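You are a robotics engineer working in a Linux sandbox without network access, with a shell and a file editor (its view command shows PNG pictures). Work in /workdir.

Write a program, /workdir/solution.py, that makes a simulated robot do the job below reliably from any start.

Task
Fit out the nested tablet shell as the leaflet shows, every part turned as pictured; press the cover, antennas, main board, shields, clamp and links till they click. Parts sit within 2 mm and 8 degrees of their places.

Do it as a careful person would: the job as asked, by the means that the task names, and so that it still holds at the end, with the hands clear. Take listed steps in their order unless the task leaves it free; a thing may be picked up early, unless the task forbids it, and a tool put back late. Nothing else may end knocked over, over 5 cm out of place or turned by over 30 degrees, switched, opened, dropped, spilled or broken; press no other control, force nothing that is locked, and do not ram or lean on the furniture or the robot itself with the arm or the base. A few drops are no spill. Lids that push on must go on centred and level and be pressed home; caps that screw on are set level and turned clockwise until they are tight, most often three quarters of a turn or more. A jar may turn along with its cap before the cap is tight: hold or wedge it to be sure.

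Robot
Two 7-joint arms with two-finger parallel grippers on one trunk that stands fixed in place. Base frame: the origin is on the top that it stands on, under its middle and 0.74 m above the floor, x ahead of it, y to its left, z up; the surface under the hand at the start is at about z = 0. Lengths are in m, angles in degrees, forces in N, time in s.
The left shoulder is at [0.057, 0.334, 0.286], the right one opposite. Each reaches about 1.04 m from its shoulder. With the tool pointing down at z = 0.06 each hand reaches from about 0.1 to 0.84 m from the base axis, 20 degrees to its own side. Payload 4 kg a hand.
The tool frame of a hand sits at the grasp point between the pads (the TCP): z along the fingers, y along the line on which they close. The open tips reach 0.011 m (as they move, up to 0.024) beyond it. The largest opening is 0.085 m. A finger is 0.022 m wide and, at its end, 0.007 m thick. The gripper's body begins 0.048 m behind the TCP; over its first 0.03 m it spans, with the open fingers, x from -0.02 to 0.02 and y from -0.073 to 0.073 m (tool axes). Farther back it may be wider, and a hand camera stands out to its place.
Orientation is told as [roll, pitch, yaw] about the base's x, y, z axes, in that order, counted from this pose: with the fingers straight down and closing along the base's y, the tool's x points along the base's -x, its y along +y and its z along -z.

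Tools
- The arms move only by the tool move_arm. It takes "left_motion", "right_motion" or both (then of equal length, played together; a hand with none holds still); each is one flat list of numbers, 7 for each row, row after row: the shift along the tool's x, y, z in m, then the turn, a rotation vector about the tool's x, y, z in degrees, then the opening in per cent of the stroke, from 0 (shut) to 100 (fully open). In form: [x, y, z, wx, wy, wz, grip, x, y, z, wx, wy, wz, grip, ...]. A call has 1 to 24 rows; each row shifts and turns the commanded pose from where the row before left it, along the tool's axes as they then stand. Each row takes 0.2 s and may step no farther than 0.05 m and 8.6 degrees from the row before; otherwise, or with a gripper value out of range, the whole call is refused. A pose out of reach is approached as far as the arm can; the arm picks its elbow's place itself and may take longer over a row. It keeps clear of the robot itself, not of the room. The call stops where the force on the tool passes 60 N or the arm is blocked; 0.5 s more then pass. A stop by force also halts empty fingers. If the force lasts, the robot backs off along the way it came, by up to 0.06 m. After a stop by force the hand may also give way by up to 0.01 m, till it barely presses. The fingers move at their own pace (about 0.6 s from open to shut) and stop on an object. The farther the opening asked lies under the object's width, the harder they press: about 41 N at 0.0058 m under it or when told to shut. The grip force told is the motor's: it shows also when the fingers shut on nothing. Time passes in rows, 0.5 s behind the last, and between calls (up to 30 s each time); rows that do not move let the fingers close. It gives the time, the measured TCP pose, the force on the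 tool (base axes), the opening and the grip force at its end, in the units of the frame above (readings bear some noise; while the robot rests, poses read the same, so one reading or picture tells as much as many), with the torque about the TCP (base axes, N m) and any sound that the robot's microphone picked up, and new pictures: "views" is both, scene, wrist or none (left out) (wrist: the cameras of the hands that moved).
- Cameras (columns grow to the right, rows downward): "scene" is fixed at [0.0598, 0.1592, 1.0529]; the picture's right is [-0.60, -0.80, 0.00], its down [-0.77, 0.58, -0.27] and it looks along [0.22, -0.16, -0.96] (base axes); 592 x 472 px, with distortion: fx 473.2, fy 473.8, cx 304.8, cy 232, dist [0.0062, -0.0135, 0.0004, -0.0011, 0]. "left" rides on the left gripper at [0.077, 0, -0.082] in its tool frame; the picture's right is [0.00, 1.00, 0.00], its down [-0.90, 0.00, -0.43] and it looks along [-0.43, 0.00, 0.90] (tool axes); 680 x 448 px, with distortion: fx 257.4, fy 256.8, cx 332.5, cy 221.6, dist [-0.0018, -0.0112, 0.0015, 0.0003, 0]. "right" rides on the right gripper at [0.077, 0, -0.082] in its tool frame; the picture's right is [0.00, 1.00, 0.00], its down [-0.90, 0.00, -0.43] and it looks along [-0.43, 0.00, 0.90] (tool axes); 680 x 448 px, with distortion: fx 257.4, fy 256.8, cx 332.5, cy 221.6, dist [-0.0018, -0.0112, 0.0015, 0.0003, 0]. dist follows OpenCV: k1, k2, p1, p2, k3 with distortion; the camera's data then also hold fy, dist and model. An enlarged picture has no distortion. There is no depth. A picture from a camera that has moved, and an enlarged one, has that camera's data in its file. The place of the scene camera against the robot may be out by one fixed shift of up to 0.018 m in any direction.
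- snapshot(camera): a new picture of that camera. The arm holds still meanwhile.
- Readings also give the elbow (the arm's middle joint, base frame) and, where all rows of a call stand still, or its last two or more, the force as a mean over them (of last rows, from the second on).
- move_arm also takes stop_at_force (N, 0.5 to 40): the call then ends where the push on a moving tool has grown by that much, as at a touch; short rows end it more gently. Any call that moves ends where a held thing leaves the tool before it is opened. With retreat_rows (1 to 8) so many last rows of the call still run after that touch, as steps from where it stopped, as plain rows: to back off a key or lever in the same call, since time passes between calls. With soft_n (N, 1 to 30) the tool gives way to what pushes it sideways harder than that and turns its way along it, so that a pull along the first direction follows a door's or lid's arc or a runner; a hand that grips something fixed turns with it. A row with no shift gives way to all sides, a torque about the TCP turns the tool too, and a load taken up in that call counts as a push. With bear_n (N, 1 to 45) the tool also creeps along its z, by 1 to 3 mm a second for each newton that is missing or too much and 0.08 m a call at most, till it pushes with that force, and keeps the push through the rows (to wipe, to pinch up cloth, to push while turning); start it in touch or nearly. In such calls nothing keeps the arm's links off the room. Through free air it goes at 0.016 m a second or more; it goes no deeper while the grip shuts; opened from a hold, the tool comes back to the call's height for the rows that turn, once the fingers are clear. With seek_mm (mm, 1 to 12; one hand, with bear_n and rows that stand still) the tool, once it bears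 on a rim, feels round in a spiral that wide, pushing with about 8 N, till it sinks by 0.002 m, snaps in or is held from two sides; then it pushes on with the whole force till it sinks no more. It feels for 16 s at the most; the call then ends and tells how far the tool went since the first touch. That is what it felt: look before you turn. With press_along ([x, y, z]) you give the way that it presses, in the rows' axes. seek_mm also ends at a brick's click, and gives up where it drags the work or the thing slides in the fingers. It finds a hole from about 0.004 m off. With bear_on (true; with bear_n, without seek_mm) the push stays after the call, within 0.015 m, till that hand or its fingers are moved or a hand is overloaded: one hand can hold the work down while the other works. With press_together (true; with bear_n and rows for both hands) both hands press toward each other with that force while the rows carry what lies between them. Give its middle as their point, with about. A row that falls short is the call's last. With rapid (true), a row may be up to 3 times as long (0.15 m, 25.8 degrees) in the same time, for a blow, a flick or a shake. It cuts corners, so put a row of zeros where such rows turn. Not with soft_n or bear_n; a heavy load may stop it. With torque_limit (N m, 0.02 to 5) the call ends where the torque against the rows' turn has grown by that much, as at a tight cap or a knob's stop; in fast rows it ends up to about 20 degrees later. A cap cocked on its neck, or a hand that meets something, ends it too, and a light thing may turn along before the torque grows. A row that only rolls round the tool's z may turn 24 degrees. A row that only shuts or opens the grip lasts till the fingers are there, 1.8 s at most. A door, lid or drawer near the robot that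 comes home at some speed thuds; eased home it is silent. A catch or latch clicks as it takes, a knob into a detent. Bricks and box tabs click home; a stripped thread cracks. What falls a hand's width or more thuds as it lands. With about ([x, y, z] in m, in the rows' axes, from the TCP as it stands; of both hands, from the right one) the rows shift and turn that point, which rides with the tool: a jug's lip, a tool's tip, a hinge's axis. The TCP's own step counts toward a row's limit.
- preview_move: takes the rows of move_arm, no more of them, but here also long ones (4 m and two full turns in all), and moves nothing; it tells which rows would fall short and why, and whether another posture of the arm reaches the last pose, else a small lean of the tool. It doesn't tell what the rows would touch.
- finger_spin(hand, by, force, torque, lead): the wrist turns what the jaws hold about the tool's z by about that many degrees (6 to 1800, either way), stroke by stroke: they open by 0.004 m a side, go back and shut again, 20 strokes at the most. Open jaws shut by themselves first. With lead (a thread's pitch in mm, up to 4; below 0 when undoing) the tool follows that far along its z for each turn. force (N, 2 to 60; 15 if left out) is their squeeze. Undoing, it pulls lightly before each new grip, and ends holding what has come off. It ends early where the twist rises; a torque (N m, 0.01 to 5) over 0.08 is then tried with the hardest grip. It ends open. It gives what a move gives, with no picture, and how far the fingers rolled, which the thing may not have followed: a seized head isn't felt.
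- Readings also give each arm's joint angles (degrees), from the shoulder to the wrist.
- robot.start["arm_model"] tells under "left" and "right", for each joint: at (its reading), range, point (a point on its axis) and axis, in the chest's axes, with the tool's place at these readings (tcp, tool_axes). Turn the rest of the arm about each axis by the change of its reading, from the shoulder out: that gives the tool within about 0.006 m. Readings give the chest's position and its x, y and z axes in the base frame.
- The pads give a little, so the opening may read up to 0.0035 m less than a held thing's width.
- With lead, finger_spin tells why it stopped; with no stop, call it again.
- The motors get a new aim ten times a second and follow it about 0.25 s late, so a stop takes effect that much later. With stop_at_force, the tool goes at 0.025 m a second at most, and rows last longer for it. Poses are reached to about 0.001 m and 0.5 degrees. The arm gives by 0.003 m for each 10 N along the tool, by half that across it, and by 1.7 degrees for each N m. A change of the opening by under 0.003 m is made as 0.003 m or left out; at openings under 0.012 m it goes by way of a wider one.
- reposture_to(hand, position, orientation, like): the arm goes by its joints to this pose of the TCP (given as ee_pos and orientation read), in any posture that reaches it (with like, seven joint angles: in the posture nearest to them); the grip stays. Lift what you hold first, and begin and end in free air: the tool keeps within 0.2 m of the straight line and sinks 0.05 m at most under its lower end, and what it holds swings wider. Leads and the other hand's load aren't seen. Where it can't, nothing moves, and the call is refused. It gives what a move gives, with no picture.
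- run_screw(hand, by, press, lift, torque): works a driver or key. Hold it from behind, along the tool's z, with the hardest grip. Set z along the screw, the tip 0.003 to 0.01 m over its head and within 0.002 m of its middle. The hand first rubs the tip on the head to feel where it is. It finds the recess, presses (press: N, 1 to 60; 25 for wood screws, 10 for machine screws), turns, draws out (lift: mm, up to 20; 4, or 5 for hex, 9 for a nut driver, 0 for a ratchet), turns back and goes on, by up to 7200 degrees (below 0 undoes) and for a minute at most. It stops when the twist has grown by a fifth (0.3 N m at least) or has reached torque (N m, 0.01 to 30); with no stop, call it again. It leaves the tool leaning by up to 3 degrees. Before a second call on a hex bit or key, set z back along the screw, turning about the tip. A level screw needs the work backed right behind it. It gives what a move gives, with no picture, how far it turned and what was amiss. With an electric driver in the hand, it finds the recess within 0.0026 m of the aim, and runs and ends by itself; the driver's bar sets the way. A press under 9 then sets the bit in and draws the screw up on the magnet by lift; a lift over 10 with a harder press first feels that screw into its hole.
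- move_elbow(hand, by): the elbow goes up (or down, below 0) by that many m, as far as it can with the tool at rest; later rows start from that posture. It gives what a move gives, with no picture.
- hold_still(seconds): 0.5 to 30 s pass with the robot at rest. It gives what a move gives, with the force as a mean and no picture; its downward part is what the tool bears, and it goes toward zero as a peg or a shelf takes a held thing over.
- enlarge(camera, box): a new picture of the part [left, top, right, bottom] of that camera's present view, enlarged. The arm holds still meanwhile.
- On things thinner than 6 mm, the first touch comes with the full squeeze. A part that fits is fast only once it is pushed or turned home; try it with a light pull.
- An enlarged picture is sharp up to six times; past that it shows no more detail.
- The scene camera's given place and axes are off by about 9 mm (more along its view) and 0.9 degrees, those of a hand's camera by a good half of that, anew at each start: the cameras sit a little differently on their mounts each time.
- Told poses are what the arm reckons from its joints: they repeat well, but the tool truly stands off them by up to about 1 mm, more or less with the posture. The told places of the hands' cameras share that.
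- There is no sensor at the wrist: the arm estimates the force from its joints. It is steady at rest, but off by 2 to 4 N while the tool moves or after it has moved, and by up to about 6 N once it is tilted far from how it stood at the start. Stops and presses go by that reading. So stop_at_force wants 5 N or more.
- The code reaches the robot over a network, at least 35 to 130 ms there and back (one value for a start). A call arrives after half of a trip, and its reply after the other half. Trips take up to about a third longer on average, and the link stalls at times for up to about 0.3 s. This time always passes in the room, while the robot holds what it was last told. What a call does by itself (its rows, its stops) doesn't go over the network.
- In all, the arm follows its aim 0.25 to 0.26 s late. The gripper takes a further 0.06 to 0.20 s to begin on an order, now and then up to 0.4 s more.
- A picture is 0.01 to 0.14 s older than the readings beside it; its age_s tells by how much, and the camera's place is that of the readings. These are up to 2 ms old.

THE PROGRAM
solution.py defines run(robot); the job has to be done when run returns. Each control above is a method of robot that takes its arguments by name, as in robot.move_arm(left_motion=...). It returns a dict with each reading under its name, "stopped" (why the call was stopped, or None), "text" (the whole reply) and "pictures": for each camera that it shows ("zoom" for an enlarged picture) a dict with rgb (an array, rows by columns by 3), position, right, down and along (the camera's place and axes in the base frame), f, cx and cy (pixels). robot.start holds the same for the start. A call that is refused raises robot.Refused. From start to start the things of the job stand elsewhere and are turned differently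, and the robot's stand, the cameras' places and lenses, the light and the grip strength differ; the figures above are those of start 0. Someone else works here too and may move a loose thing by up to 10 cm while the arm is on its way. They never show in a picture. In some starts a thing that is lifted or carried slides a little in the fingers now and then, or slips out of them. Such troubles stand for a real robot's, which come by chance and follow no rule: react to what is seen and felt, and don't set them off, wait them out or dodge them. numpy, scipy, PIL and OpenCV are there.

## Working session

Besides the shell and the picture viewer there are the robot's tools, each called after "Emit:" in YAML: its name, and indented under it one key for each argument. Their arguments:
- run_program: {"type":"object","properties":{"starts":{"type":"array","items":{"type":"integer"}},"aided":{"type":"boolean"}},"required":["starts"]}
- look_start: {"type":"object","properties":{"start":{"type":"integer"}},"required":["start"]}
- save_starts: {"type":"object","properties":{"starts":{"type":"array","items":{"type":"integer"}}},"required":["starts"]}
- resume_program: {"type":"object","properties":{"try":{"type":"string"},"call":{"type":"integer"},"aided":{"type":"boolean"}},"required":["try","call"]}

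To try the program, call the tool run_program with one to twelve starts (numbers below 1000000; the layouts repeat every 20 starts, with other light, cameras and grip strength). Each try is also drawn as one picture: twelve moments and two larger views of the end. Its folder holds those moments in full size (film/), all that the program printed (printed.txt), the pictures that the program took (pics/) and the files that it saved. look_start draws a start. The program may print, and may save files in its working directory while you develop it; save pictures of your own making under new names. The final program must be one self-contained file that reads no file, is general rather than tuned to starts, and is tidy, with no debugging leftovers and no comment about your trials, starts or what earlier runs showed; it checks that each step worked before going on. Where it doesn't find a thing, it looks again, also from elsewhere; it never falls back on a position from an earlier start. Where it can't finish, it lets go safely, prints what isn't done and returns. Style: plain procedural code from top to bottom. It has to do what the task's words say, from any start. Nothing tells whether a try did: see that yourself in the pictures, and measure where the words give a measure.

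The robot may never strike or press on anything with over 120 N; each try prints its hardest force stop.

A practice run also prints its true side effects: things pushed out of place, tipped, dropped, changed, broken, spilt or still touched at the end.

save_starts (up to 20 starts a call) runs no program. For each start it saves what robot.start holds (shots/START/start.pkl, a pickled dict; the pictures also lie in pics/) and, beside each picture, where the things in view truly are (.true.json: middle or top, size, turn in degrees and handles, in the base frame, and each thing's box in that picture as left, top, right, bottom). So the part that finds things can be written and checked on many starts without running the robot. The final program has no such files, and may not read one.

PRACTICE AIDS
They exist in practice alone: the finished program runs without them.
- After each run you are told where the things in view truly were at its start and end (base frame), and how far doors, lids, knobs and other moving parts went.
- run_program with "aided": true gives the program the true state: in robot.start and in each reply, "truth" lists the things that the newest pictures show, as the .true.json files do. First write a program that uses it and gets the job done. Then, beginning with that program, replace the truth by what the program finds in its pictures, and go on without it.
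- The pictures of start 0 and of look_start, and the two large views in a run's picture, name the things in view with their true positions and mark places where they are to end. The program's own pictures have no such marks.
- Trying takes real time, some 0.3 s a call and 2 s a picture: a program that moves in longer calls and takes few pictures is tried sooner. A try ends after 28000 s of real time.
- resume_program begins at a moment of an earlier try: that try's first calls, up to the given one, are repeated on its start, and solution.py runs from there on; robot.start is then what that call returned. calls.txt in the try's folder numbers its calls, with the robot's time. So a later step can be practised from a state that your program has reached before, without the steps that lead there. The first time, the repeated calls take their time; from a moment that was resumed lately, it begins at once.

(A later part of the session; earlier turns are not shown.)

```bash
cd /workdir && cat src/c_parts.py
```

```text
# ---------------------------------------------------------------- what the parts look like

# A mark is a block or disc of one colour, in the axes that its part has when fitted, with z = 0 at the part's foot.
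Mark = namedtuple("Mark", "x y half_x half_y bottom top colour round")
# The first mark of a kind is its body. 'period' is the least turn after which it looks the same,
# and 'skirt' is how far its foot hangs down round the stand that it lies on.
Kind = namedtuple("Kind", "name size period marks skirt", defaults=[0.0])

MAT, TABLE, SHELL_GREY = (150, 160, 172), (60, 90, 80), (62, 62, 70)
BLACK, STEEL, WHITE, CREAM = (48, 47, 46), (180, 175, 172), (215, 210, 208), (215, 205, 180)
GOLD, ORANGE, RED = (175, 150, 85), (195, 105, 50), (180, 52, 50)


def block(x, y, length, width, bottom, top, colour):
    return Mark(x, y, length / 2, width / 2, bottom, top, colour, False)


def patch(x, y, length, width, height, colour):
    return block(x, y, length, width, height, height, colour)


def disc(x, y, diameter, bottom, top, colour):
    return Mark(x, y, diameter / 2, diameter / 2, bottom, top, colour, True)


def shield(name, width, colour):
    holes = [disc(x, y * (width / 2 - 4), 1.2, 3, 3, BLACK) for x in (-10, 10) for y in (-1, 1)]
    return Kind(name, (28, width, 3), 180, [block(0, 0, 28, width, 0, 3, colour)] + holes, skirt=2.0)


CHARGING_BOARD = Kind("charging board", (25, 44, 3), 360, [
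    block(0, 0, 25, 44, 0, 1, (40, 38, 36)), block(5.5, 17.9, 12.6, 6.4, 1, 2.6, (175, 162, 135)),
    block(-7.2, 14.4, 8.4, 13, 1, 2.6, STEEL), block(-2.3, 0.2, 7, 14.4, 1, 2.6, STEEL),
    block(-8.5, -14.5, 6.2, 13, 1, 2.6, (175, 162, 135)), block(6.8, -18, 9.8, 6.4, 1, 2.6, STEEL),
    block(9.1, 0, 7.6, 8.6, 1, 3, STEEL), block(-9.1, 0, 3.6, 12.5, 1, 2.4, CREAM),
    disc(8.3, 11.5, 5.5, 1, 1, (160, 148, 125)), disc(8.3, -11.5, 5.5, 1, 1, (160, 148, 125)),
    disc(-1.1, -18.1, 4.6, 1, 2, STEEL)])
COVER = Kind("port cover", (12, 30, 5), 180, [
    block(0, 0, 12, 30, 0, 5, (215, 205, 192)), disc(0, 12, 2.6, 5, 5, STEEL), disc(0, -12, 2.6, 5, 5, STEEL)])
SPEAKER = Kind("speaker", (20, 30, 6), 180, [
    block(0, 0, 19.7, 29.7, 0.8, 5.2, BLACK), block(0, 0, 15, 23, 5.5, 6, STEEL), patch(0, 0, 10.6, 18.4, 6, (58, 60, 68)),
    patch(0, 0, 6, 14, 6, STEEL)])
MOTOR = Kind("motor", (12, 12, 5), 0, [disc(0, 0, 12, 0, 5, STEEL), disc(0, 0, 8.8, 5, 5, RED)])
JACK = Kind("headphone jack", (14, 12, 6), 360, [
    block(0, 0, 14, 12, 0, 6, (70, 155, 80)), patch(0, 2.45, 5.2, 7.1, 6, BLACK),
    *[patch(x, -4.3, 2.6, 2.8, 6, GOLD) for x in (-4.6, 0, 4.6)]])
KEYS = Kind("volume keys", (24, 12, 6), 360, [
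    block(0, -1.7, 24, 8.6, 0, 6, ORANGE), *[block(x, 4.3, 10.8, 3.4, 1, 5, STEEL) for x in (-5.9, 5.9)]])
FRONT_CAMERA = Kind("front camera", (12, 12, 6), 90, [
    block(0, 0, 12, 12, 0, 4.5, BLACK), disc(0, 0, 7.8, 6, 6, STEEL), disc(0, 0, 3.9, 6, 6, (35, 65, 150))])
REAR_CAMERA = Kind("rear camera", (14, 14, 6), 90, [
    block(0, 0, 14, 14, 0, 5.5, (200, 155, 50)), patch(0, 0, 8, 8, 6, (225, 200, 125))])
ANTENNA = Kind("antenna", (26, 14, 5), 180, [
    block(0, 0, 26, 14, 0, 5, (62, 100, 175)), *[patch(x, 0, 1.3, 9.3, 5, GOLD) for x in (-9, -4.5, 0, 4.5, 9)],
    *[patch(x, y, 4.5, 1.3, 5, GOLD) for x, y in ((-6.75, 4), (-2.25, -4), (2.25, 4), (6.75, -4))]])
MAIN_BOARD = Kind("main board", (50, 88, 4), 360, [
    block(0, 0, 50, 88, 0, 1.2, (35, 100, 55)), block(-17, 0, 16, 14, 1.2, 3, STEEL),
    block(21.5, 0, 7, 14, 1.2, 3, CREAM), block(20, 33, 5.2, 8.2, 1.2, 2.5, CREAM),
    block(20, -33, 5.2, 8.2, 1.2, 2.5, CREAM), patch(-3, 24, 26, 24, 3.5, STEEL), patch(-3, 24, 24, 22, 3.5, BLACK),
    patch(-3, -22, 26, 16, 3.5, STEEL), patch(-3, -22, 24, 14, 3.5, BLACK)])
LARGE_SHIELD = shield("large shield", 26, (205, 202, 198))
SMALL_SHIELD = shield("small shield", 18, (200, 112, 55))
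CLAMP = Kind("ribbon clamp", (10, 24, 6), 180, [
    block(0, 0, 10, 24, 0, 6, (210, 180, 45)), disc(0, 9, 2.6, 6, 6, STEEL), disc(0, -9, 2.6, 6, 6, STEEL)])
CELL = Kind("battery cell", (90, 44, 4), 360, [
    block(0, 0, 90, 44, 0, 4, (170, 168, 168)), block(-40.25, 0, 9.5, 44, 0, 4, (205, 140, 35)),
    patch(4.6, 0, 74, 38, 4, WHITE), patch(4.6, -4.7, 74, 1.5, 4, (55, 90, 160))])
LINK = Kind("battery link", (39, 12, 4), 360, [
    block(0, 0, 39, 12, 2, 4, RED), block(-15, 0, 9, 12, 0, 4, BLACK), patch(15.3, 0, 5.6, 9.1, 4, STEEL)],
    skirt=1.0)


def topmost_marks(kind, points):
    """The number of the mark that shows at each point from above, or -1 beside the part."""
    numbers = np.full(points.shape[:-1], -1)
    for number, mark in enumerate(kind.marks):
        x, y = np.abs(points[..., 0] - mark.x) / mark.half_x, np.abs(points[..., 1] - mark.y) / mark.half_y
        numbers[(np.hypot(x, y) if mark.round else np.maximum(x, y)) < 1] = number
    return numbers


def paint(kind, points, ground):
    return np.array([mark.colour for mark in kind.marks] + [ground], np.float32)[topmost_marks(kind, points)]


def rim_of(mark, spacing):
    """Points along a mark's outline and the outward directions there."""
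    if mark.round:
        angles = np.linspace(0, 2 * np.pi, max(8, int(6.3 * mark.half_x / spacing)), endpoint=False)
        normals = np.column_stack([np.cos(angles), np.sin(angles)])
        return [mark.x, mark.y] + normals * mark.half_x, normals
    points, normals, half = [], [], np.array([mark.half_x, mark.half_y])
    for normal in np.array([(1.0, 0), (-1, 0), (0, 1), (0, -1)]):
        span = half @ np.abs(normal[::-1]) - 0.5
        count = round(2 * span / spacing)
        for along in (np.arange(count) + 0.5) / max(count, 1) * 2 * span - span:
            points.append([mark.x, mark.y] + normal * half + normal[::-1] * along)
            normals.append(normal)
    return np.array(points), np.array(normals)


def edges_of(kind):
    """Where the colour changes: points at the edges' tops, outward directions, and how far the sides go down."""
    found = []
    for number, mark in enumerate(kind.marks):
        points, normals = rim_of(mark, max(0.7, max(kind.size) / 40))
        inner, outer = (points + normals * step for step in (-0.2, 0.2))
        shows = (topmost_marks(kind, inner) == number) & (topmost_marks(kind, outer) < number)
        shows &= np.any(paint(kind, inner, MAT) != paint(kind, outer, MAT), axis=-1)
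        beside = np.array([other.top for other in kind.marks] + [0])[topmost_marks(kind, outer)]
        depths = mark.top - np.clip(beside, mark.bottom, mark.top)
        found += [(*point, mark.top, *normal, 0, depth)
                  for point, normal, depth in zip(points[shows], normals[shows], depths[shows])]
    found = np.array(found)
    return found[:, :3], found[:, 3:6], found[:, 6]


# ---------------------------------------------------------------- finding parts in pictures

def tones(colours):
    """Brightness and two hues, such that more or less light only shifts the first."""
    red, green, blue = np.moveaxis(np.log(colours + 20), -1, 0)
    return np.stack([(red + green + blue) / 6, red - blue, green - (red + blue) / 2], -1).astype(np.float32)


def spot_parts(view, kind, middle, half, ground, count):
    """The likeliest rough frames of a part, with their scores, in a square round the middle at that level."""
    pitch = np.clip(max(kind.size) / 30, 0.8, 2.0)
    grid = middle + UP * kind.size[2] + plan_grid(half + max(kind.size), half + max(kind.size), pitch / 2)
    colours, inside = sample(view, grid[:-1, :-1])
    colours[~inside] = np.median(colours[inside], axis=0) if inside.any() else 0
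    picture = tones(cv2.resize(colours, None, fx=0.5, fy=0.5, interpolation=cv2.INTER_AREA))
    radius = np.hypot(*kind.size[:2]) / 2 + 4
    yaws = np.arange(0, kind.period or 1, 6.0)
    fits = []
    for yaw in yaws:
        points = plan_grid(radius, radius, pitch) @ turn("z", yaw)
        pattern = tones(cv2.GaussianBlur(paint(kind, points, ground), (0, 0), 0.7))
        mask = np.all(np.abs(points[..., :2]) < np.array(kind.size[:2]) / 2 + 3.5, -1).astype(np.float32)
        pattern = (pattern - pattern[mask > 0].mean(0)) * mask[..., None]
        spread = cv2.filter2D((picture ** 2).sum(-1), -1, mask) - (cv2.filter2D(picture, -1, mask) ** 2).sum(-1) / mask.sum()
        match = sum(cv2.filter2D(picture[..., n], -1, pattern[..., n]) for n in range(3))
        fits.append(2 * match / (np.maximum(spread, 0) + (pattern ** 2).sum()))
    best, which, places = np.max(fits, axis=0), np.argmax(fits, axis=0), grid[:-1:2, :-1:2] + [pitch / 4, pitch / 4, 0]
    best[np.abs(places - middle)[..., :2].max(-1) > half] = -1
    found = []
    for _ in range(count):
        at = np.unravel_index(best.argmax(), best.shape)
        found.append((best[at], level_frame(*places[at][:2], middle[2], yaws[which[at]])))
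        best[np.linalg.norm(places - places[at], axis=-1) < min(kind.size[:2])] = -1
    return found


def edge_profiles(view, kind, frame, offsets):
    """How sharply the colour changes across each edge of the part, and how each edge shifts as the part moves."""
    points, normals, depths = edges_of(kind)
    eye = inward(frame, view.camera.origin)
    side_shows = np.sum((eye - points) * normals, -1) > 0
    points = points - np.outer(depths * side_shows, UP)
    colours, inside = sample(view, outward(frame, points[:, None] + offsets[:, None] * normals[:, None]))
    step = offsets[1] - offsets[0]
    blur = max(0.12, 0.8 * np.linalg.norm(eye) / view.focal[0])
    slope = gaussian_filter1d(np.log(colours + 20), blur / step, axis=1, order=1) * 2.5 * blur / step
    rays = points - eye
    facing = normals - np.outer(np.sum(rays * normals, -1) / rays[:, 2], UP)
    seen = inside[:, len(offsets) // 2]
    return (np.linalg.norm(slope, axis=-1) * inside)[seen], np.hstack([facing, np.radians(np.cross(points, facing))])[seen]


def nudged(frame, change):
    return compose(frame, Frame(np.asarray(change[:3], float), small_turn(change[3:])))


def slide_onto_edges(view, kind, frame, shift, angle):
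    """Tries all shifts and turns of the part in its own plane, up to these sizes, and gives the best."""
    step, radius = 0.1, np.hypot(*kind.size[:2]) / 2
    count = int((1.5 * shift + np.radians(angle) * radius) / step) + 6
    strength, rates = edge_profiles(view, kind, frame, np.arange(-count, count + 1) * step)
    if not len(strength):
        return frame
    strength = maximum_filter1d(strength / (strength + 0.15), 3, axis=1)
    shifts = np.arange(-shift, shift + 0.01, 0.25)
    turns = np.linspace(-angle, angle, 2 * int(np.radians(angle) * radius / 0.3) + 3) if kind.period else [0.0]
    tries = np.stack(np.meshgrid(shifts, shifts, turns), -1).reshape(-1, 3)
    scores = sum(row[np.rint(tries @ rate[[0, 1, 5]] / step).astype(int) + count] for row, rate in zip(strength, rates))
    x, y, yaw = tries[np.argmax(scores)]
    return nudged(frame, [x, y, 0, 0, 0, yaw])


def settle_on_edges(views, kind, frame, freedom):
    """Fits the frame to the nearest edges, as far as 'freedom' lets it shift and turn; also gives the share that fit."""
    offsets = np.linspace(-1.5, 1.5, 61)
    freedom = np.array(freedom, float) * [1, 1, 1, 1, 1, kind.period > 0] + 1e-3
    total = np.zeros(6)
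    for width in (0.45, 0.35, 0.25, 0.25):
        strength, rates = map(np.concatenate, zip(*[edge_profiles(view, kind, frame, offsets) for view in views]))
        peaks = (strength >= maximum_filter1d(strength, 3, axis=1)) & (strength > 0.04)
        worth = peaks * strength / (strength + 0.15) * np.exp(-0.5 * (offsets / width) ** 2)
        misses, weights = offsets[worth.argmax(1)], worth.max(1, initial=0) / 0.3 ** 2
        change = np.linalg.solve(rates.T * weights @ rates + np.diag(freedom ** -2),
                                 rates.T @ (weights * misses) - total * freedom ** -2)
        frame, total = nudged(frame, change), total + change
    fitting = np.sum((weights > 0) & (np.abs(misses) < 0.26))
    return frame, fitting / max(len(misses), 0.6 * len(views) * len(edges_of(kind)[0]))


def edge_support(view, kind, frame):
    """How strongly the picture shows edges just where the part would have them."""
    offsets = np.linspace(-1.0, 1.0, 21)
    strength, _ = edge_profiles(view, kind, frame, offsets)
    worth = strength / (strength + 0.1) * np.exp(-0.5 * (offsets / 0.35) ** 2)
    return worth.max(1).sum() / max(len(worth), 1)


def colour_miss(view, kind, frame):
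    """How far the colours of the marks lie from those in the picture, whatever the light; the worst one counts."""
    points = plan_grid(kind.size[0] / 2, kind.size[1] / 2, max(kind.size) / 60).reshape(1, -1, 3)
    numbers = topmost_marks(kind, points)
    points[..., 2] = np.array([mark.top for mark in kind.marks])[numbers]
    colours, inside = sample(view, outward(frame, points))
    shown = [(mark.colour, np.median(colours[inside & (numbers == number)], axis=0))
             for number, mark in enumerate(kind.marks) if np.sum(inside & (numbers == number)) > 20]
    if not shown:
        return np.inf
    wanted, seen = tones(np.array(shown, float)).swapaxes(0, 1)
    misses = seen - wanted
    misses[:, 0] -= np.median(misses[:, 0])
    return np.linalg.norm(misses, axis=-1).mean()
```

```bash
cd /workdir && cat src/d_plan.py
```

```text
# ---------------------------------------------------------------- the leaflet's steps

# A part's place in the shell's frame, the height of the brackets round it, the hand's yaw
# against it (0 closes the fingers across the shell) and, if it clicks, where along it to press.
Seat = namedtuple("Seat", "kind x y level brackets closing press", defaults=[None])

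SEATS = [
    Seat(CHARGING_BOARD, 102.5, 0, 0, 2.5, 0),
    Seat(COVER, 108.5, 0, 2.0, 0, 0, press=-2),
    Seat(SPEAKER, 90, 53, 0, 2.5, 90),
    Seat(SPEAKER, 90, -53, 0, 2.5, 90),
    Seat(MOTOR, 48, -62, 0, 2.5, 90),
    Seat(JACK, 48, 63, 0, 2.5, 90),
    Seat(KEYS, -16, 63, 0, 2.5, 90),
    Seat(FRONT_CAMERA, -96, -59, 0, 2.5, 90),
    Seat(REAR_CAMERA, -96, 59, 0, 2.5, 90),
    Seat(ANTENNA, -62, 59, 0, 2.5, 90, press=0),
    Seat(ANTENNA, -62, -59, 0, 2.5, 90, press=0),
    Seat(MAIN_BOARD, -73, 0, 1.5, 4.0, 90, press=0),
    Seat(LARGE_SHIELD, -76, 24, 2.7, 0, 0, press=0),
    Seat(SMALL_SHIELD, -76, -22, 2.7, 0, 0, press=0),
    Seat(CLAMP, -37, 0, 0.3, 2.5, 0, press=0),
    Seat(CELL, 19, 31, 0, 2.5, 0),
    Seat(CELL, 19, -31, 0, 2.5, 0),
    Seat(LINK, -38, 33, 3.0, 0, 0, press=-5),
    Seat(LINK, -38, -33, 3.0, 0, 0, press=-5),
]


def frame_of(seat):
    return level_frame(seat.x, seat.y, seat.level, 0)


# ---------------------------------------------------------------- planning, in the shell's frame

# How a part is held: the hand's yaw against it and its lean, the fingertips' middle in the part's
# frame, the part's width there, and how far above its goal the fingers have to let it go.
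Grip = namedtuple("Grip", "yaw lean tips width drop")
# One carry of a part by one hand.
Carry = namedtuple("Carry", "cost hand start goal grip")

MAT_LEVEL, TABLE_LEVEL, STAND_LEVEL = 5 - FLOOR, -FLOOR, 13 - FLOOR
RELIEF_HALF, RELIEF_PITCH = np.array([135, 90]), 0.25
FINGER_WIDTH, FINGER_THICKNESS, PLAY = 22.0, 7.0, 6.0
LEANS = (0, -5, 5, -10, 10, -15, 15, -20, 20, -25, 25, -30, -35)
RESTING_COST = 4.0


def relief_of(fitted):
    """A map of how high the shell, and the parts already in it, stand over its floor."""
    points = plan_grid(*RELIEF_HALF, RELIEF_PITCH)
    relief = np.where(np.any(np.abs(points[..., :2]) > [115.5, 70.5], -1), 8.0, 0.0)
    for boss in BOSSES:
        relief[np.linalg.norm(points[..., :2] - boss[:2], axis=-1) < 3] = boss[2]
    for seat in SEATS:
        local = points - [seat.x, seat.y, 0]
        beyond = np.abs(local[..., :2]) - np.array(seat.kind.size[:2]) / 2
        arm = 5.2 if min(seat.kind.size[:2]) >= 20 else 3.0
        brackets = (beyond.min(-1) > -arm) & (np.abs(beyond.max(-1) - 1.1) < 0.8)
        relief = np.maximum(relief, seat.brackets * brackets)
        if seat in fitted:
            near = beyond.max(-1) < 0
            tops = np.array([mark.top for mark in seat.kind.marks] + [0])[topmost_marks(seat.kind, local[near])]
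            relief[near] = np.maximum(relief[near], seat.level + tops)
    return relief


def ground_at(relief, frame, points):
    """How high the ground stands at points round a part, counted from the part's foot."""
    places = outward(frame, points)[..., :2]
    cells = np.rint((np.clip(places, -RELIEF_HALF, RELIEF_HALF) + RELIEF_HALF) / RELIEF_PITCH).astype(int)
    in_nest = np.all(np.abs(places) < RELIEF_HALF, -1)
    return np.where(in_nest, relief[cells[..., 1], cells[..., 0]], min(frame.origin[2], MAT_LEVEL)) - frame.origin[2]


def best_grip(kind, start, goal, yaw, lean, relief):
    """Slides the fingers along the part to where they get the deepest hold that fits at both ends; with its cost."""
    body, axes = kind.marks[0], turn("z", yaw)
    length, width = abs([2 * body.half_x, 2 * body.half_y, 0] @ axes[:, 0]), abs(kind.size @ axes[:, 1])
    middle = axes[:, 0] * ([body.x, body.y, 0] @ axes[:, 0])
    needed = min(2.8, body.top + 1)
    side = np.linspace(-0.5, 0.5, 41) * (2 if body.round else length - 1)
    shifts = np.arange(-round(length / 2 + 8), round(length / 2 + 8) + 0.1, 0.5)
    half = FINGER_WIDTH / 2 + 0.8
    rim = [(x, 0) for x in np.linspace(-half, half, 25)] + [(x, z) for x in (-half, half) for z in range(1, 12)]
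    across = width / 2 + np.linspace(0.7, FINGER_THICKNESS + PLAY / 2 + 0.5, 11)
    fingers = np.array([(x, y, z) for x, z in rim for y in (*across, *-across)]) @ turn("y", lean).T
    points = middle + (fingers + np.outer(shifts, [1, 0, 0])[:, None]) @ axes.T
    at_start, at_goal = ((ground_at(relief, end, points) - fingers[:, 2]).max(1) + 0.3 for end in (start, goal))
    along, sine, cosine = side - shifts[:, None], np.sin(np.radians(lean)), np.cos(np.radians(lean))
    outside = (np.abs(along) * cosine - FINGER_WIDTH / 2 + 1) / max(abs(sine), 0.01)
    underside = np.maximum(-along * sine / cosine, np.where(along * sine < 0, 100.0 * (outside > 0), outside))
    lowest = np.percentile(underside, min(100 * 5 / np.ptp(side), 50), axis=1)
    height = np.maximum(np.clip(at_goal, body.top - lowest - 3.8, body.top - lowest - needed), at_start)
    bite, drop = body.top - lowest - height, np.maximum(at_goal - height, 0)
    depths = np.clip(body.top - underside - height[:, None], 1e-6, 3)
    off_centre = np.abs(depths @ side / depths.sum(1))
    costs = (0.4 * (3.8 - bite) + 3 * np.maximum(needed - bite, 0) + 0.6 * drop + off_centre / 15
             + np.abs(shifts) / 200 + 100 * (bite < 0.5) + 100 * (drop > 4.5))
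    best = costs.argmin()
    tips = middle + axes[:, 0] * shifts[best] + UP * height[best]
    return costs[best], Grip(yaw, lean, tips, width, drop[best])


def gripping(hand, frame, grip):
    """The pose of the hand that holds a part at this frame of the base."""
    pose = Pose(outward(frame, grip.tips), yaw_of(frame) + grip.yaw, grip.lean)
    return pose._replace(position=outward(tool_frame(pose), [0, 0, -tip_reach(hand, grip.width)]))


def strain(hand, frame, grip):
    """How awkward it is for a hand to hold a part at this frame; without end if it cannot."""
    pose = gripping(hand, compose(hand.shell, frame), grip)
    if not within_reach(hand, pose):
        return np.inf
    return max(np.linalg.norm(wrist_from_shoulder(hand, pose)) - 620, 0) / 60


def carries(hands, kind, frame, goal, closings, relief):
    """The ways in which one hand can carry a part to a goal, cheapest first."""
    found = []
    starts = [compose(frame, level_frame(0, 0, 0, spin)) for spin in range(0, 360, kind.period or 30)]
    for hand in hands:
        for yaw in [closing + flip for closing in closings for flip in (0, 180)]:
            kept = 0
            for lean in LEANS:
                rough = Grip(yaw, lean, np.zeros(3), 20.0, 0.0)
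                if kept == 3 or strain(hand, goal, rough) == np.inf:
                    continue
                ends = [unwound(hand, gripping(hand, compose(hand.shell, end), rough)).yaw for end in (*starts, goal)]
                swings = np.abs(np.array(ends[:-1]) - ends[-1]) / (30 if kind is CHARGING_BOARD else 200)
                swings += np.abs(np.array(ends[:-1]) - hand.pose.yaw) / 1000 + 0.4 * hand.parked
                efforts = swings + [strain(hand, start, rough) for start in starts]
                if efforts.min() < np.inf:
                    start = starts[efforts.argmin()]
                    cost, grip = best_grip(kind, start, goal, yaw, lean, relief)
                    cost += strain(hand, start, grip) + strain(hand, goal, grip) + swings[efforts.argmin()] + abs(lean) / 8
                    found.append(Carry(cost, hand, start, goal, grip))
                    kept += 1
    return sorted((carry for carry in found if carry.cost < 50), key=lambda carry: carry.cost)


def resting_places(kind, relief):
    """Flat places in the two battery bays where a part can be put down, to take it anew."""
    outline = plan_grid(kind.size[0] / 2 - 0.5, kind.size[1] / 2 - 0.5, 0.5)
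    bays = [seat for seat in SEATS if seat.kind is CELL]
    for bay in bays:
        for yaw in range(0, kind.period or 1, 45):
            place = level_frame(bay.x, bay.y, 0, yaw)
            ground = ground_at(relief, place, outline)
            if np.ptp(ground) < 0.1:
                yield level_frame(bay.x, bay.y, ground.max(), yaw)


def plan(hands, seat, frame, relief):
    """First carries that bring a part toward its seat: straight there, or by way of a resting place."""
    kind = seat.kind
    options = carries(hands, kind, frame, frame_of(seat), [seat.closing], relief)
    if kind is not CHARGING_BOARD and (len(options) < 2 or options[0].cost > RESTING_COST):
        closings = [0, 90] if max(kind.size) <= 30 else [seat.closing]
        for place in resting_places(kind, relief):
            onward = carries(hands, kind, place, frame_of(seat), [seat.closing], relief)
            if onward:
                options += [carry._replace(cost=carry.cost + onward[0].cost + RESTING_COST)
                            for carry in carries(hands, kind, frame, place, closings, relief)]
    return sorted(options, key=lambda carry: carry.cost)
```

```bash
cd /workdir && cat src/e_look.py src/f_handle.py src/g_run.py
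```

```text
# ---------------------------------------------------------------- looking for a part

CLEAR_HEIGHT = 65.0


class Missing(Trouble):
    """A part is not where it was thought to be."""


def at_level(frame, level):
    return frame._replace(origin=np.array([*frame.origin[:2], level]))


def grounds_for(kind):
    """The heights at which a loose part may lie, and the colour round it there."""
    return ((FLOOR + STAND_LEVEL - kind.skirt, MAT), (FLOOR + MAT_LEVEL, MAT), (FLOOR + TABLE_LEVEL, TABLE),
            (FLOOR + 2, SHELL_GREY))


def look_down_on(hand, point, yaw, height):
    """Brings the camera over a point, with the hand as near to this yaw and height as the arm allows."""
    options = []
    for turned in (0, 45, -45, 90, -90, 135, -135, 180):
        for higher in (0, 40, 80, 120, 160):
            for ahead, aside in ((7, 0), (18, 0), (28, 0), (7, 15), (7, -15)):
                pose = pose_to_see(point, yaw + turned, height + higher, ahead, aside)
                if within_reach(hand, pose):
                    options.append((abs(turned) / 90 + higher / 40 + abs(aside) / 10 + ahead / 10, pose))
    for _, pose in sorted(options, key=lambda option: option[0])[:10]:
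        if can_follow(hand, [pose]):
            return travel(hand, pose, CLEAR_HEIGHT)
    raise Trouble(f"the {hand.name} camera cannot get there")


def overlook(hands, x, y, half, yaw):
    """A picture of a square of the bench, by the nearest hand that gets over it; x, y and yaw are the shell's."""
    for hand in sorted(hands, key=lambda hand: np.linalg.norm(outward(hand.shell, [x, y, 0]) - hand.shoulder)):
        middle = outward(hand.shell, [x, y, 0])
        try:
            take_turn(hand, hands)
            hand.opening = STROKE
            look_down_on(hand, middle, yaw_of(hand.shell) + yaw, 1.65 * half)
        except Trouble:
            continue
        return [(hand, close_view(hand, middle + corners(half, half)), middle, half)]
    return []


def survey(job, along, y, yaw):
    job.survey = [picture for x in along for picture in overlook(job.hands, x, y, 200, yaw)]
    job.emptied = []


def candidates(job, kind, pictures, grounds, emptied=()):
    """The likeliest frames of a part in these pictures, in the shell's frame, leaving out its fitted twin."""
    found = []
    for hand, view, middle, half in pictures:
        for level, colour in grounds:
            found += [(score, relative(hand.shell, frame))
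                      for score, frame in spot_parts(view, kind, np.array([*middle[:2], level]), half, colour, 3)]
    done = [frame_of(seat).origin for seat in job.fitted if seat.kind is kind] + list(emptied)
    for score, frame in sorted(found, key=lambda candidate: -candidate[0]):
        if score > 0.25 and all(np.linalg.norm((frame.origin - place)[:2]) > max(kind.size) * 0.6 for place in done):
            done.append(frame.origin)
            yield frame


def search(job, kind, near=None):
    """Where a part may be: as the survey showed it, round where it was last, and then anywhere on the bench."""
    grounds = grounds_for(kind)
    if near is None:
        for frame in islice(candidates(job, kind, job.survey, grounds[:1], job.emptied), 1):
            near = frame.origin
            job.emptied.append(near)
            yield frame
    if near is not None:
        pictures = overlook(job.hands, *near[:2], 110 + max(kind.size) / 2, 90)
        yield from islice(candidates(job, kind, pictures, grounds), 3)
    for y, yaw in ((0, 270), (-100, 0), (100, 180)):
        survey(job, (-310, 0, 310), y, yaw)
        for frame in islice(candidates(job, kind, job.survey, grounds), 4):
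            job.emptied.append(frame.origin)
            yield frame


# ---------------------------------------------------------------- measuring a part

def fit_part(view, kind, guess, shift, angle):
    """The part's frame near a guess at the same level, and how well the picture bears it out."""
    frame = slide_onto_edges(view, kind, guess, shift, angle)
    frame = slide_onto_edges(view, kind, frame, 1.0, 2.0)
    return settle_on_edges([view], kind, frame, (2, 2, 0, 0, 0, 3))


def view_of(hand, kind, frame, margin):
    outline = corners(kind.size[0] / 2 + margin, kind.size[1] / 2 + margin, kind.size[2])
    return close_view(hand, outward(frame, outline))


def examine(hand, kind, guess, yaw):
    """Looks at a part closely from above; gives the picture and the part's frame in the base."""
    look_down_on(hand, guess.origin, yaw, CLEAR_HEIGHT + max(kind.size) / 2)
    view = view_of(hand, kind, guess, 14)
    fits = [fit_part(view, kind, guess, 5.0, 9.0)]
    if fits[0][1] < 0.7 or colour_miss(view, kind, fits[0][0]) > 0.35:
        for level, colour in grounds_for(kind):
            _, rough = spot_parts(view, kind, at_level(guess, level).origin, 14, colour, 1)[0]
            fits.append(fit_part(view, kind, rough, 2.0, 6.0))
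    scores = [support - 2 * max(colour_miss(view, kind, frame) - 0.25, 0) for frame, support in fits]
    if max(scores) < 0.55:
        raise Missing(f"the {kind.name} is not there")
    return view, fits[np.argmax(scores)][0]


def sight_slope(view, frame):
    sight = frame.origin - view.camera.origin
    return sight / sight[2]


def confirm(hand, kind, frame, above):
    """Looks at the part once more from between the open fingers; the two pictures also tell its level."""
    view = view_of(hand, kind, frame, 8)
    seen, support = fit_part(view, kind, frame, 4.0, 2.0)
    if support < 0.45:
        raise Missing(f"the {kind.name} is no longer there")
    parallax = sight_slope(above, frame) - sight_slope(view, seen)
    rise = (seen.origin - frame.origin) @ parallax / (parallax @ parallax + 0.01)
    if abs(rise) > 1.3:
        frame = frame._replace(origin=frame.origin + rise * sight_slope(above, frame))
        seen = seen._replace(origin=seen.origin + rise * sight_slope(view, seen))
    if np.linalg.norm(seen.origin - frame.origin) > 1.5:
        raise Missing(f"the {kind.name} has moved")
    return seen._replace(origin=(seen.origin + frame.origin) / 2)


def sight_shell(hand):
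    """The shell's frame as the camera finds it from here, which takes out the arm's error in this posture."""
    view = close_view(hand, outward(hand.shell, corners(125, 78)))
    numbers, rays = find_bosses(view, hand.shell, 3.0)

    def misses(change):
        found = boss_misses(view.camera, nudged(hand.shell, change), numbers, rays).ravel() / 0.06
        return np.concatenate([found, change / [1, 1, 0.4, 0.08, 0.08, 0.2]])

    if len(numbers) < 2:
        return hand.shell
    return nudged(hand.shell, least_squares(misses, np.zeros(6), loss="soft_l1", f_scale=2.0).x)

# ---------------------------------------------------------------- taking, setting down and pressing

CARRY_LEVEL, RIBBON_CARRY_LEVEL = 34.0, 95.0


def holds(hand, grip):
    return hand.squeeze > 5 and grip.width - 3.6 < hand.gap < grip.width + 1.5


def carrying(hand, kind, frame, grip):
    """The pose that holds a part over this frame, just high enough to clear everything on the bench."""
    return gripping(hand, at_level(frame, RIBBON_CARRY_LEVEL if kind is CHARGING_BOARD else CARRY_LEVEL), grip)


def take(hand, kind, frame, grip, above):
    """Grips a part and lifts it; gives its frame in the tool's."""
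    hand.opening = grip.width + PLAY
    travel(hand, raised(gripping(hand, frame, grip), 12), CLEAR_HEIGHT)
    frame = confirm(hand, kind, frame, above)
    pose = gripping(hand, frame, grip)
    go(hand, pose, step=3, across=0.45, upward=0.4)
    pose = pose._replace(position=hand.tool.origin)
    set_opening(hand, grip.width - 5)
    if not holds(hand, grip):
        raise Trouble(f"the fingers did not close on the {kind.name}")
    go(hand, carrying(hand, kind, frame, grip), step=6)
    held = relative(tool_frame(pose), frame)
    return held._replace(origin=held.origin * [1, 0, 1])


def check_hold(hand, kind, held, grip):
    """How the part sits in the fingers, which keep it centred and square but may have let it slide along them."""
    frame = compose(hand.tool, held)
    view = view_of(hand, kind, frame, 6)
    along = turn("z", grip.yaw)[:, 0]
    shifts = np.arange(-5, 5.1, 0.25)
    supports = [edge_support(view, kind, nudged(frame, [*along * shift, 0, 0, 0])) for shift in shifts]
    best = np.argmax(supports - 0.1 * (np.abs(shifts) > 0.8))
    if not holds(hand, grip) or supports[best] < 0.25:
        raise Trouble(f"the {kind.name} has slipped in the fingers")
    return nudged(held, [*along * shifts[best] * (0.5 if abs(shifts[best]) < 0.8 else 1.0), 0, 0, 0])


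def set_down(hand, kind, goal, held, grip):
    """Carries the held part to a frame of the shell, lowers it till it or the fingers touch, and lets go."""
    frame = compose(hand.shell, goal)
    go(hand, carrying(hand, kind, frame, grip), step=18)
    go(hand, gripping(hand, at_level(frame, FLOOR + 12), grip), step=6)
    held = check_hold(hand, kind, held, grip)
    frame = at_level(compose(sight_shell(hand), goal), frame.origin[2] + grip.drop)
    pose = gripping(hand, frame, grip)
    pose = pose._replace(yaw=pose.yaw + wrap(yaw_of(frame) - yaw_of(compose(tool_frame(pose), held))))
    pose = pose._replace(position=frame.origin - tool_frame(pose).axes @ held.origin)
    for _ in range(3):
        go(hand, raised(pose, 3.5), step=3, across=0.3, upward=0.8)
        move(hand, raised(pose, -1.5), step=1.2)
        miss = hand.tool.origin - pose.position
        if miss[2] < 0.7 or np.abs(miss[:2]).max() < 0.55:
            break
    move(hand, at_height(pose, hand.tool.origin[2]))
    set_opening(hand, grip.width + PLAY)
    go(hand, raised(pose, 22), step=6)


def let_go(hand):
    """Lowers whatever the fingers still hold onto what lies below, opens them and rises."""
    if hand.squeeze > 5 and hand.gap > 2:
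        move(hand, at_height(hand.pose, tip_reach(hand, hand.gap)), step=3, stop_at_force=6)
        set_opening(hand, min(hand.gap + PLAY, STROKE))
    move(hand, at_height(hand.pose, max(hand.pose.position[2], CLEAR_HEIGHT)), step=8)


def press(hands, seat):
    """Presses on a part with shut fingers, till it clicks if it is to; tells whether it went home."""
    kind = seat.kind
    lengthwise = 0 if kind.size[0] >= kind.size[1] else 90
    spot = [seat.x + (seat.press or 0), np.clip(seat.y, -61, 61), seat.level + kind.size[2]]
    options = [(hand, Pose(outward(hand.shell, spot) + UP * tip_reach(hand, 0), yaw_of(hand.shell) + lengthwise + flip))
               for hand in hands for flip in (0, 180)]
    options.sort(key=lambda option: (option[0].parked, abs(unwound(*option).yaw - option[0].pose.yaw)))
    for hand, touch in options:
        if not within_reach(hand, touch):
            continue
        take_turn(hand, hands)
        if not can_follow(hand, [raised(touch, 20), touch]):
            continue
        hand.opening = 0.0
        travel(hand, raised(touch, 12), CLEAR_HEIGHT)
        go(hand, raised(touch, 4), step=4, across=0.7, upward=0.5)
        for depth in (2.5,) if seat.press is None else (6, 10, 13, 16, 18, 20, 22, 24, 27, 30):
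            reply = move(hand, raised(touch, -depth), step=1.5)
            if hand.clicked or reply["stopped"] or np.linalg.norm(hand.force) > 51:
                break
        proud = hand.tool.origin[2] - touch.position[2]
        move(hand, raised(touch, 22), step=5)
        return proud < 1.0 if seat.press is None else any(each.clicked for each in hands)
    raise Trouble(f"no hand gets over the {kind.name}")

# ---------------------------------------------------------------- the job

TRIES = 20


def misplacement(kind, frame, goal):
    """How far the worst corner of a part lies from where it belongs, seen from above."""
    error = relative(goal, frame)
    angle = wrap(yaw_of(error), kind.period) if kind.period else 0.0
    outline = corners(kind.size[0] / 2, kind.size[1] / 2)
    return np.abs(outward(level_frame(*error.origin[:2], 0, angle), outline) - outline).max()


def choose_carry(job, hands, seat, place):
    """The cheapest carry that the arm can follow; its hand has the bench to itself afterwards."""
    for carry in plan(hands, seat, place, relief_of(job.fitted))[:10]:
        hand = carry.hand
        take_turn(hand, job.hands)
        start, goal = (gripping(hand, compose(hand.shell, end), carry.grip) for end in (carry.start, carry.goal))
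        if can_follow(hand, [raised(start, 30), start, raised(start, 20), raised(goal, 20), goal]):
            return carry
    raise Missing(f"no hand can take the {seat.kind.name} from there")


def look_at(job, seat, place):
    """Examines a part with the hand best placed to take it; gives that hand, its picture and the part's frame."""
    carry = choose_carry(job, job.hands, seat, place)
    hand = carry.hand
    hand.opening = carry.grip.width + PLAY
    yaw = yaw_of(compose(hand.shell, carry.start)) + carry.grip.yaw
    return hand, *examine(hand, seat.kind, compose(hand.shell, place), yaw)


def in_seat(hand, seat, frame):
    """Whether a part that the hand looks at lies in its seat."""
    if misplacement(seat.kind, relative(hand.shell, frame), frame_of(seat)) > 4:
        return False
    return misplacement(seat.kind, relative(sight_shell(hand), frame), frame_of(seat)) < 1.6


def fit_one(job, seat):
    """Finds a part, carries it into its seat and presses it home, trying anew after each mishap."""
    kind, place, pressed = seat.kind, None, False
    places = search(job, kind)
    for hand in job.hands:
        hand.clicked = False
    for _ in range(TRIES):
        try:
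            place = place or next(places, None)
            if place is None:
                break
            hand, above, frame = look_at(job, seat, place)
            place = relative(hand.shell, frame)
            places = search(job, kind, place.origin)
            if not pressed and in_seat(hand, seat, frame):
                if press(job.hands, seat):
                    return
                pressed = True
                continue
            carry = choose_carry(job, [hand], seat, place)
            held = take(hand, kind, compose(hand.shell, carry.start), carry.grip, above)
            set_down(hand, kind, carry.goal, held, carry.grip)
            place, pressed = carry.goal, False
            places = search(job, kind, place.origin)
        except Missing as trouble:
            print(f"{trouble}; looking elsewhere")
            place = None
        except Trouble as trouble:
            print(f"{trouble}; trying again")
            hand = min(job.hands, key=lambda each: each.parked)
            place, places = None, search(job, kind, inward(hand.shell, hand.tool.origin))
            let_go(hand)
    raise Trouble(f"the {kind.name} could not be fitted")


def run(robot):
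    hands = [make_hand(robot, name) for name in ("left", "right")]
    job = SimpleNamespace(hands=hands, fitted=[], survey=[], emptied=[])
    try:
        find_shell(hands)
        survey(job, (-310, 310), 0, 90)
        for seat in SEATS:
            fit_one(job, seat)
            job.fitted.append(seat)
        print("All parts are fitted.")
    except (Trouble, robot.Refused) as trouble:
        print(f"Stopped: {trouble}. Not done:", ", ".join(seat.kind.name for seat in SEATS if seat not in job.fitted))
    for hand in sorted(hands, key=lambda each: each.parked):
        try:
            let_go(hand)
            park(hand)
        except (Trouble, robot.Refused) as trouble:
            print(f"The {hand.name} hand stays where it is: {trouble}")
```

```bash
cd /workdir && cat devlib.py; cat p2.py; cat ld.py; ls runs
```

```text
import pickle,time,os,traceback,builtins
LOG=open('log.txt','w',buffering=1)
def print(*a): builtins.print(*a,file=LOG)
np.set_printoptions(precision=2,suppress=True,linewidth=200)
KN={'kitted charging board':CHARGING_BOARD,'vibration motor':MOTOR,'headphone jack':JACK,'volume key block':KEYS,'rear camera':REAR_CAMERA,'front camera':FRONT_CAMERA,'battery cell':CELL,'speaker box':SPEAKER,'port cover':COVER,'ribbon clamp':CLAMP,'main board':MAIN_BOARD,'large shield':LARGE_SHIELD,'small shield':SMALL_SHIELD,'antenna':ANTENNA,'battery link':LINK}
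def plain(o):
    if isinstance(o,Frame): return ('#F',tuple(o))
    if isinstance(o,Pose): return ('#P',tuple(o))
    if isinstance(o,SimpleNamespace): return ('#N',{k:plain(v) for k,v in vars(o).items() if k!='robot'})
    return o
def unplain(o):
    if isinstance(o,tuple) and len(o)==2 and isinstance(o[0],str) and o[0][0]=='#':
        return Frame(*o[1]) if o[0]=='#F' else Pose(*o[1]) if o[0]=='#P' else SimpleNamespace(**{k:unplain(v) for k,v in o[1].items()})
    return o
CALLS=[0]; ROBOT=[None]; T0=time.time()
def save_job(job,name):
    pickle.dump(dict(calls=CALLS[0],hands=[plain(h) for h in job.hands],fitted=[SEATS.index(s) for s in job.fitted],emptied=job.emptied,
        survey=[(job.hands.index(h),plain(v),m,half) for h,v,m,half in job.survey]),open(name,'wb')); print('STATE',name,'after call',CALLS[0],'real %.0fs'%(time.time()-T0))
def load_job(robot,name):
    d=pickle.load(open(name,'rb')); hands=[unplain(h) for h in d['hands']]; CALLS[0]=d['calls']
    for h in hands: h.robot=robot
    return SimpleNamespace(hands=hands,fitted=[SEATS[n] for n in d['fitted']],emptied=d['emptied'],survey=[(hands[n],unplain(v),m,half) for n,v,m,half in d['survey']])
class Spy:
    def __init__(s,robot): s.r=robot; s.start=robot.start; s.Refused=robot.Refused; s.last=None; s.truth=None; ROBOT[0]=s; s.joints={}
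    def __getattr__(s,n):
        f=getattr(s.r,n)
        def g(**k):
            CALLS[0]+=1
            try: r=f(**k)
            except s.Refused as e: print('   ## REFUSED',CALLS[0],n,e); raise
            s.last=r
            s.joints.update({h:r[h+'_joint angles'] for h in ('left','right') if h+'_joint angles' in r})
            if r.get('truth'): s.truth=r['truth']
            extra=[l for l in r['text'].split('\n') if not l.startswith(('left','right','time','chest')) and l.strip()] if n in('move_arm','hold_still') else []
            if n=='preview_move' and 'fall short' in r['text']: extra=[r['text'][:200]]
            if extra or r.get('stopped'): print('   ##',CALLS[0],n,extra)
            return r
        return g
def overlay(v,kind,F,col=(255,0,255)):
    im=v.image.copy()
    p,n,d=edges_of(kind); eye=inward(F,v.camera.origin)
    p=p-np.outer(d*(np.sum((eye-p)*n,-1)>0),UP)
    for q in project(v,outward(F,p)): cv2.circle(im,(int(round(q[0]*8)),int(round(q[1]*8))),8,col,-1,cv2.LINE_AA,3)
    return im
FITS=[]
_fit=fit_part
def fit_part(view,kind,guess,shift,angle):
    F,s=_fit(view,kind,guess,shift,angle)
    n=len(FITS); FITS.append((kind.name,plain(view),tuple(guess),tuple(F),s))
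    e=relative(guess,F)
    print('   fit#%d sup %.2f col %.2f d'%(n,s,colour_miss(view,kind,F)),e.origin[:2],'%.1f'%yaw_of(e),'z %.1f'%F.origin[2])
    cv2.imwrite('fit%03d.jpg'%n,overlay(view,kind,F)[...,::-1])
    return F,s
_go=go
def go(hand,goal,step=35.0,**k):
    c=CALLS[0]; _go(hand,goal,step,**k)
    if k: print('   nudged %d'%(CALLS[0]-c),hand.tool.origin-goal.position,'F',hand.force)
_mv=move
def move(hand,goal,step=35.0,**o):
    r=_mv(hand,goal,step,**o)
    if step<=1.5: print('   push',hand.tool.origin-goal.position,'F',hand.force)
    return r
_so=set_opening
def set_opening(hand,o):
    r=_so(hand,o); print('   open %.1f gap %.1f sq %.1f'%(o,hand.gap,hand.squeeze),'F',hand.force); return r
_fb=find_bosses
def find_bosses(view,shell,search):
    r=_fb(view,shell,search)
    if search<10: BOS[:]=list(r[0])
    return r
BOS=[]
_ss=sight_shell
def sight_shell(hand):
    S=_ss(hand); here=inward(hand.shell,hand.tool.origin)*[1,1,0]
    print('   shell',len(BOS),inward(hand.shell,outward(S,here))-here,'%.2f'%yaw_of(relative(hand.shell,S))); return S
_cc=choose_carry
def choose_carry(job,hands,seat,frame):
    c=_cc(job,hands,seat,frame); g=c.grip
    if len(hands)==1: print('  carry %.1f'%c.cost,c.hand.name,c.start.origin,'%.0f ->'%yaw_of(c.start),c.goal.origin,'%.0f'%yaw_of(c.goal),'grip',g.yaw,g.lean,g.tips,'drop %.1f'%g.drop)
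    return c
_ch=check_hold
def check_hold(hand,kind,held,grip):
    global view_of
    keep=[]; vo=view_of
    def view_of(*a): keep.append(vo(*a)); return keep[-1]
    try: r=_ch(hand,kind,held,grip)
    finally:
        view_of=vo; v=keep[0]; F=compose(hand.tool,held); n=len(FITS); FITS.append(('hold '+kind.name,plain(v),tuple(F),tuple(grip),0))
        cv2.imwrite('fit%03d.jpg'%n,overlay(v,kind,F)[...,::-1])
    print('   hold#%d'%n,relative(held,r).origin[:2],'sup0 %.2f sup %.2f'%(edge_support(v,kind,F),edge_support(v,kind,compose(hand.tool,r))),'gap %.1f'%hand.gap); return r
_is=in_seat
def in_seat(hand,seat,frame):
    global sight_shell
    keep=[]; ss=sight_shell
    def sight_shell(h): keep.append(ss(h)); return keep[-1]
    try: r=_is(hand,seat,frame)
    finally: sight_shell=ss
    if keep: e=relative(frame_of(seat),relative(keep[0],frame)); print('  INSEAT' if r else '  OFFSEAT',e.origin[:2],'%.1f'%yaw_of(e))
    return r
_pr=press
def press(hands,seat):
    r=_pr(hands,seat); print('  HOME' if r else '  NOT HOME'); return r
def show_truth(robot,kind,shell):
    for t in robot.truth or []:
        if KN.get(t['name']) is kind: print('   TRUTH',t['name'],inward(shell,np.array(t['centre'])*1000)[:2],t['yaw'],'tilt',t['tilt'],t['foot_top_z'],{k:v for k,v in t.items() if k not in ('name','centre','yaw','tilt','foot_top_z','size')})
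def scene(robot,point,half,name):
    p=robot.start['pictures']['scene'] if 'scene' in robot.start.get('pictures',{}) else robot.snapshot(camera='scene')['pictures']['scene']
    q=project(SimpleNamespace(camera=told_camera(p),dist=None,focal=p['f'],centre=np.array([p['cx'],p['cy']])),np.array(point,float))
    im=robot.enlarge(camera='scene',box=[int(max(0,q[0]-half)),int(max(0,q[1]-half*.8)),int(min(591,q[0]+half)),int(min(471,q[1]+half*.8))])['pictures']['zoom']['rgb']
    cv2.imwrite(name+'.jpg',im[...,::-1])
_fo=fit_one; UPTO=[19]
def fit_one(job,seat):
    n=SEATS.index(seat); save_job(job,'j%02d.pkl'%n); JOB[:]=[job]
    if n>=UPTO[0]: raise Trouble('dev stop')
    print('=====',n,seat.kind.name)
    try: _fo(job,seat)
    finally: show_truth(ROBOT[0],seat.kind,job.hands[0].shell)
JOB=[]
_run=run
def dev_run(robot,state=None,upto=19):
    robot=Spy(robot); UPTO[0]=upto
    try:
        if state:
            job=load_job(robot,'/workdir/runs/'+state)
            for seat in SEATS[len(job.fitted):]:
                try: fit_one(job,seat)
                except Trouble as e: print('Stopped',e); break
                job.fitted.append(seat)
        else: _run(robot)
        if JOB and len(JOB[0].fitted)==19:
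            for h,v,_,_ in overlook(JOB[0].hands,0,0,125,0): cv2.imwrite('end.jpg',v.image[...,::-1])
        print('END real %.0fs'%(time.time()-T0))
    finally: pickle.dump(FITS,open('fits.pkl','wb'))
TRIES=8
_cf=can_follow
def can_follow(hand,poses):
    r=_cf(hand,poses)
    if not r and all(within_reach(hand,p) for p in poses):
        f=lambda p:'(%s yaw %.0f lean %.0f d %.0f az %.0f)'%(p.position.round(),unwound(hand,p).yaw,p.lean,np.linalg.norm(wrist_from_shoulder(hand,p)),bearing(hand,p))
        print('   CANNOT',hand.name,f(hand.pose),'J',ROBOT[0].joints.get(hand.name),'->',*[f(p) for p in poses[:2]],'..',f(poses[-1]))
    return r
import pickle,numpy as np,glob,sys,time
for f in sorted(glob.glob('src/[a-d]*.py')): exec(open(f).read())
np.set_printoptions(precision=1,suppress=True,linewidth=200)
L=pickle.load(open('v/layouts.pkl','rb'))
names='chg cover spk1 spk2 motor jack keys frontcam rearcam ant1 ant2 main lsh ssh clamp cell1 cell2 link1 link2'.split()
R=[relief_of(SEATS[:n]) for n in range(len(SEATS)+1)]
cv2.imwrite('v/relief.png',np.flipud(R[-1]*28).astype(np.uint8))
for i in map(int,sys.argv[2:]):
    l=L[i]; o,A=l['shell']
    if i in (0,11,14,19): o=np.array([320,30,13.5])
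    S=Frame(o,A)
    hands=[SimpleNamespace(name=n,shoulder=np.array([59,s*334.5,286]),shell=S,tip_error=0,parked=False,pose=Pose(None,180)) for n,s in (('L',1),('R',-1))]
    out=[]
    for n,(k,seat) in enumerate(zip(names,SEATS)):
        p,yaw=l[k]
        F=relative(S,level_frame(*p,13,yaw+(180 if k=='chg' else 0)))
        t=time.time(); o=plan(hands,seat,F,R[n]); t=time.time()-t
        if not o: out.append(k+':NONE'); continue
        c=o[0]; rest=not np.allclose(c.goal.origin,frame_of(seat).origin) or abs(yaw_of(c.goal))>1
        if sys.argv[1]=='v': print(k,'%.1f'%c.cost,c.hand.name,'rest' if rest else '',c.grip.yaw,c.grip.lean,c.grip.tips,'w',c.grip.width,'drop %.1f'%c.grip.drop,'%.1fs'%t)
        elif rest or c.grip.lean: out.append('%s:%s%d%s(%.1f)'%(k,c.hand.name,c.grip.lean,'*' if rest else '',c.cost))
    print(i,' '.join(out))
import glob,pickle,sys,time
for f in sorted(glob.glob('src/*.py')): exec(open(f).read())
np.set_printoptions(precision=2,suppress=True,linewidth=200)
KINDS={s.kind.name:s.kind for s in SEATS}
def unplain(o):
    if isinstance(o,tuple) and len(o)==2 and isinstance(o[0],str) and o[0][0]=='#':
        return Frame(*o[1]) if o[0]=='#F' else Pose(*o[1]) if o[0]=='#P' else SimpleNamespace(**{k:unplain(v) for k,v in o[1].items()})
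    return o
def fits(run): return [(n,unplain(v),g,F,s) for n,v,g,F,s in pickle.load(open(glob.glob('runs/%s*/fits.pkl'%run)[0],'rb'))]
def overlay(v,kind,F,col=(255,0,255)):
    im=v.image.copy()
    p,n,d=edges_of(kind); eye=inward(F,v.camera.origin)
    p=p-np.outer(d*(np.sum((eye-p)*n,-1)>0),UP)
    for q in project(v,outward(F,p)): cv2.circle(im,(int(round(q[0]*8)),int(round(q[1]*8))),8,col,-1,cv2.LINE_AA,3)
    return im
002_start1
003_start0
004_start0
005_start0
006_start0
007_start0
008_start0
009_start0
010_start3
011_start0
011_start3
012_start0
012_start1
012_start2
012_start5
013_start1
014_start15
015_start15
016_start15
017_start15
018_start15
019_start15
020_start15
021_start15
022_start15
023_start15
024_start2
024_start3
024_start4
024_start8
```

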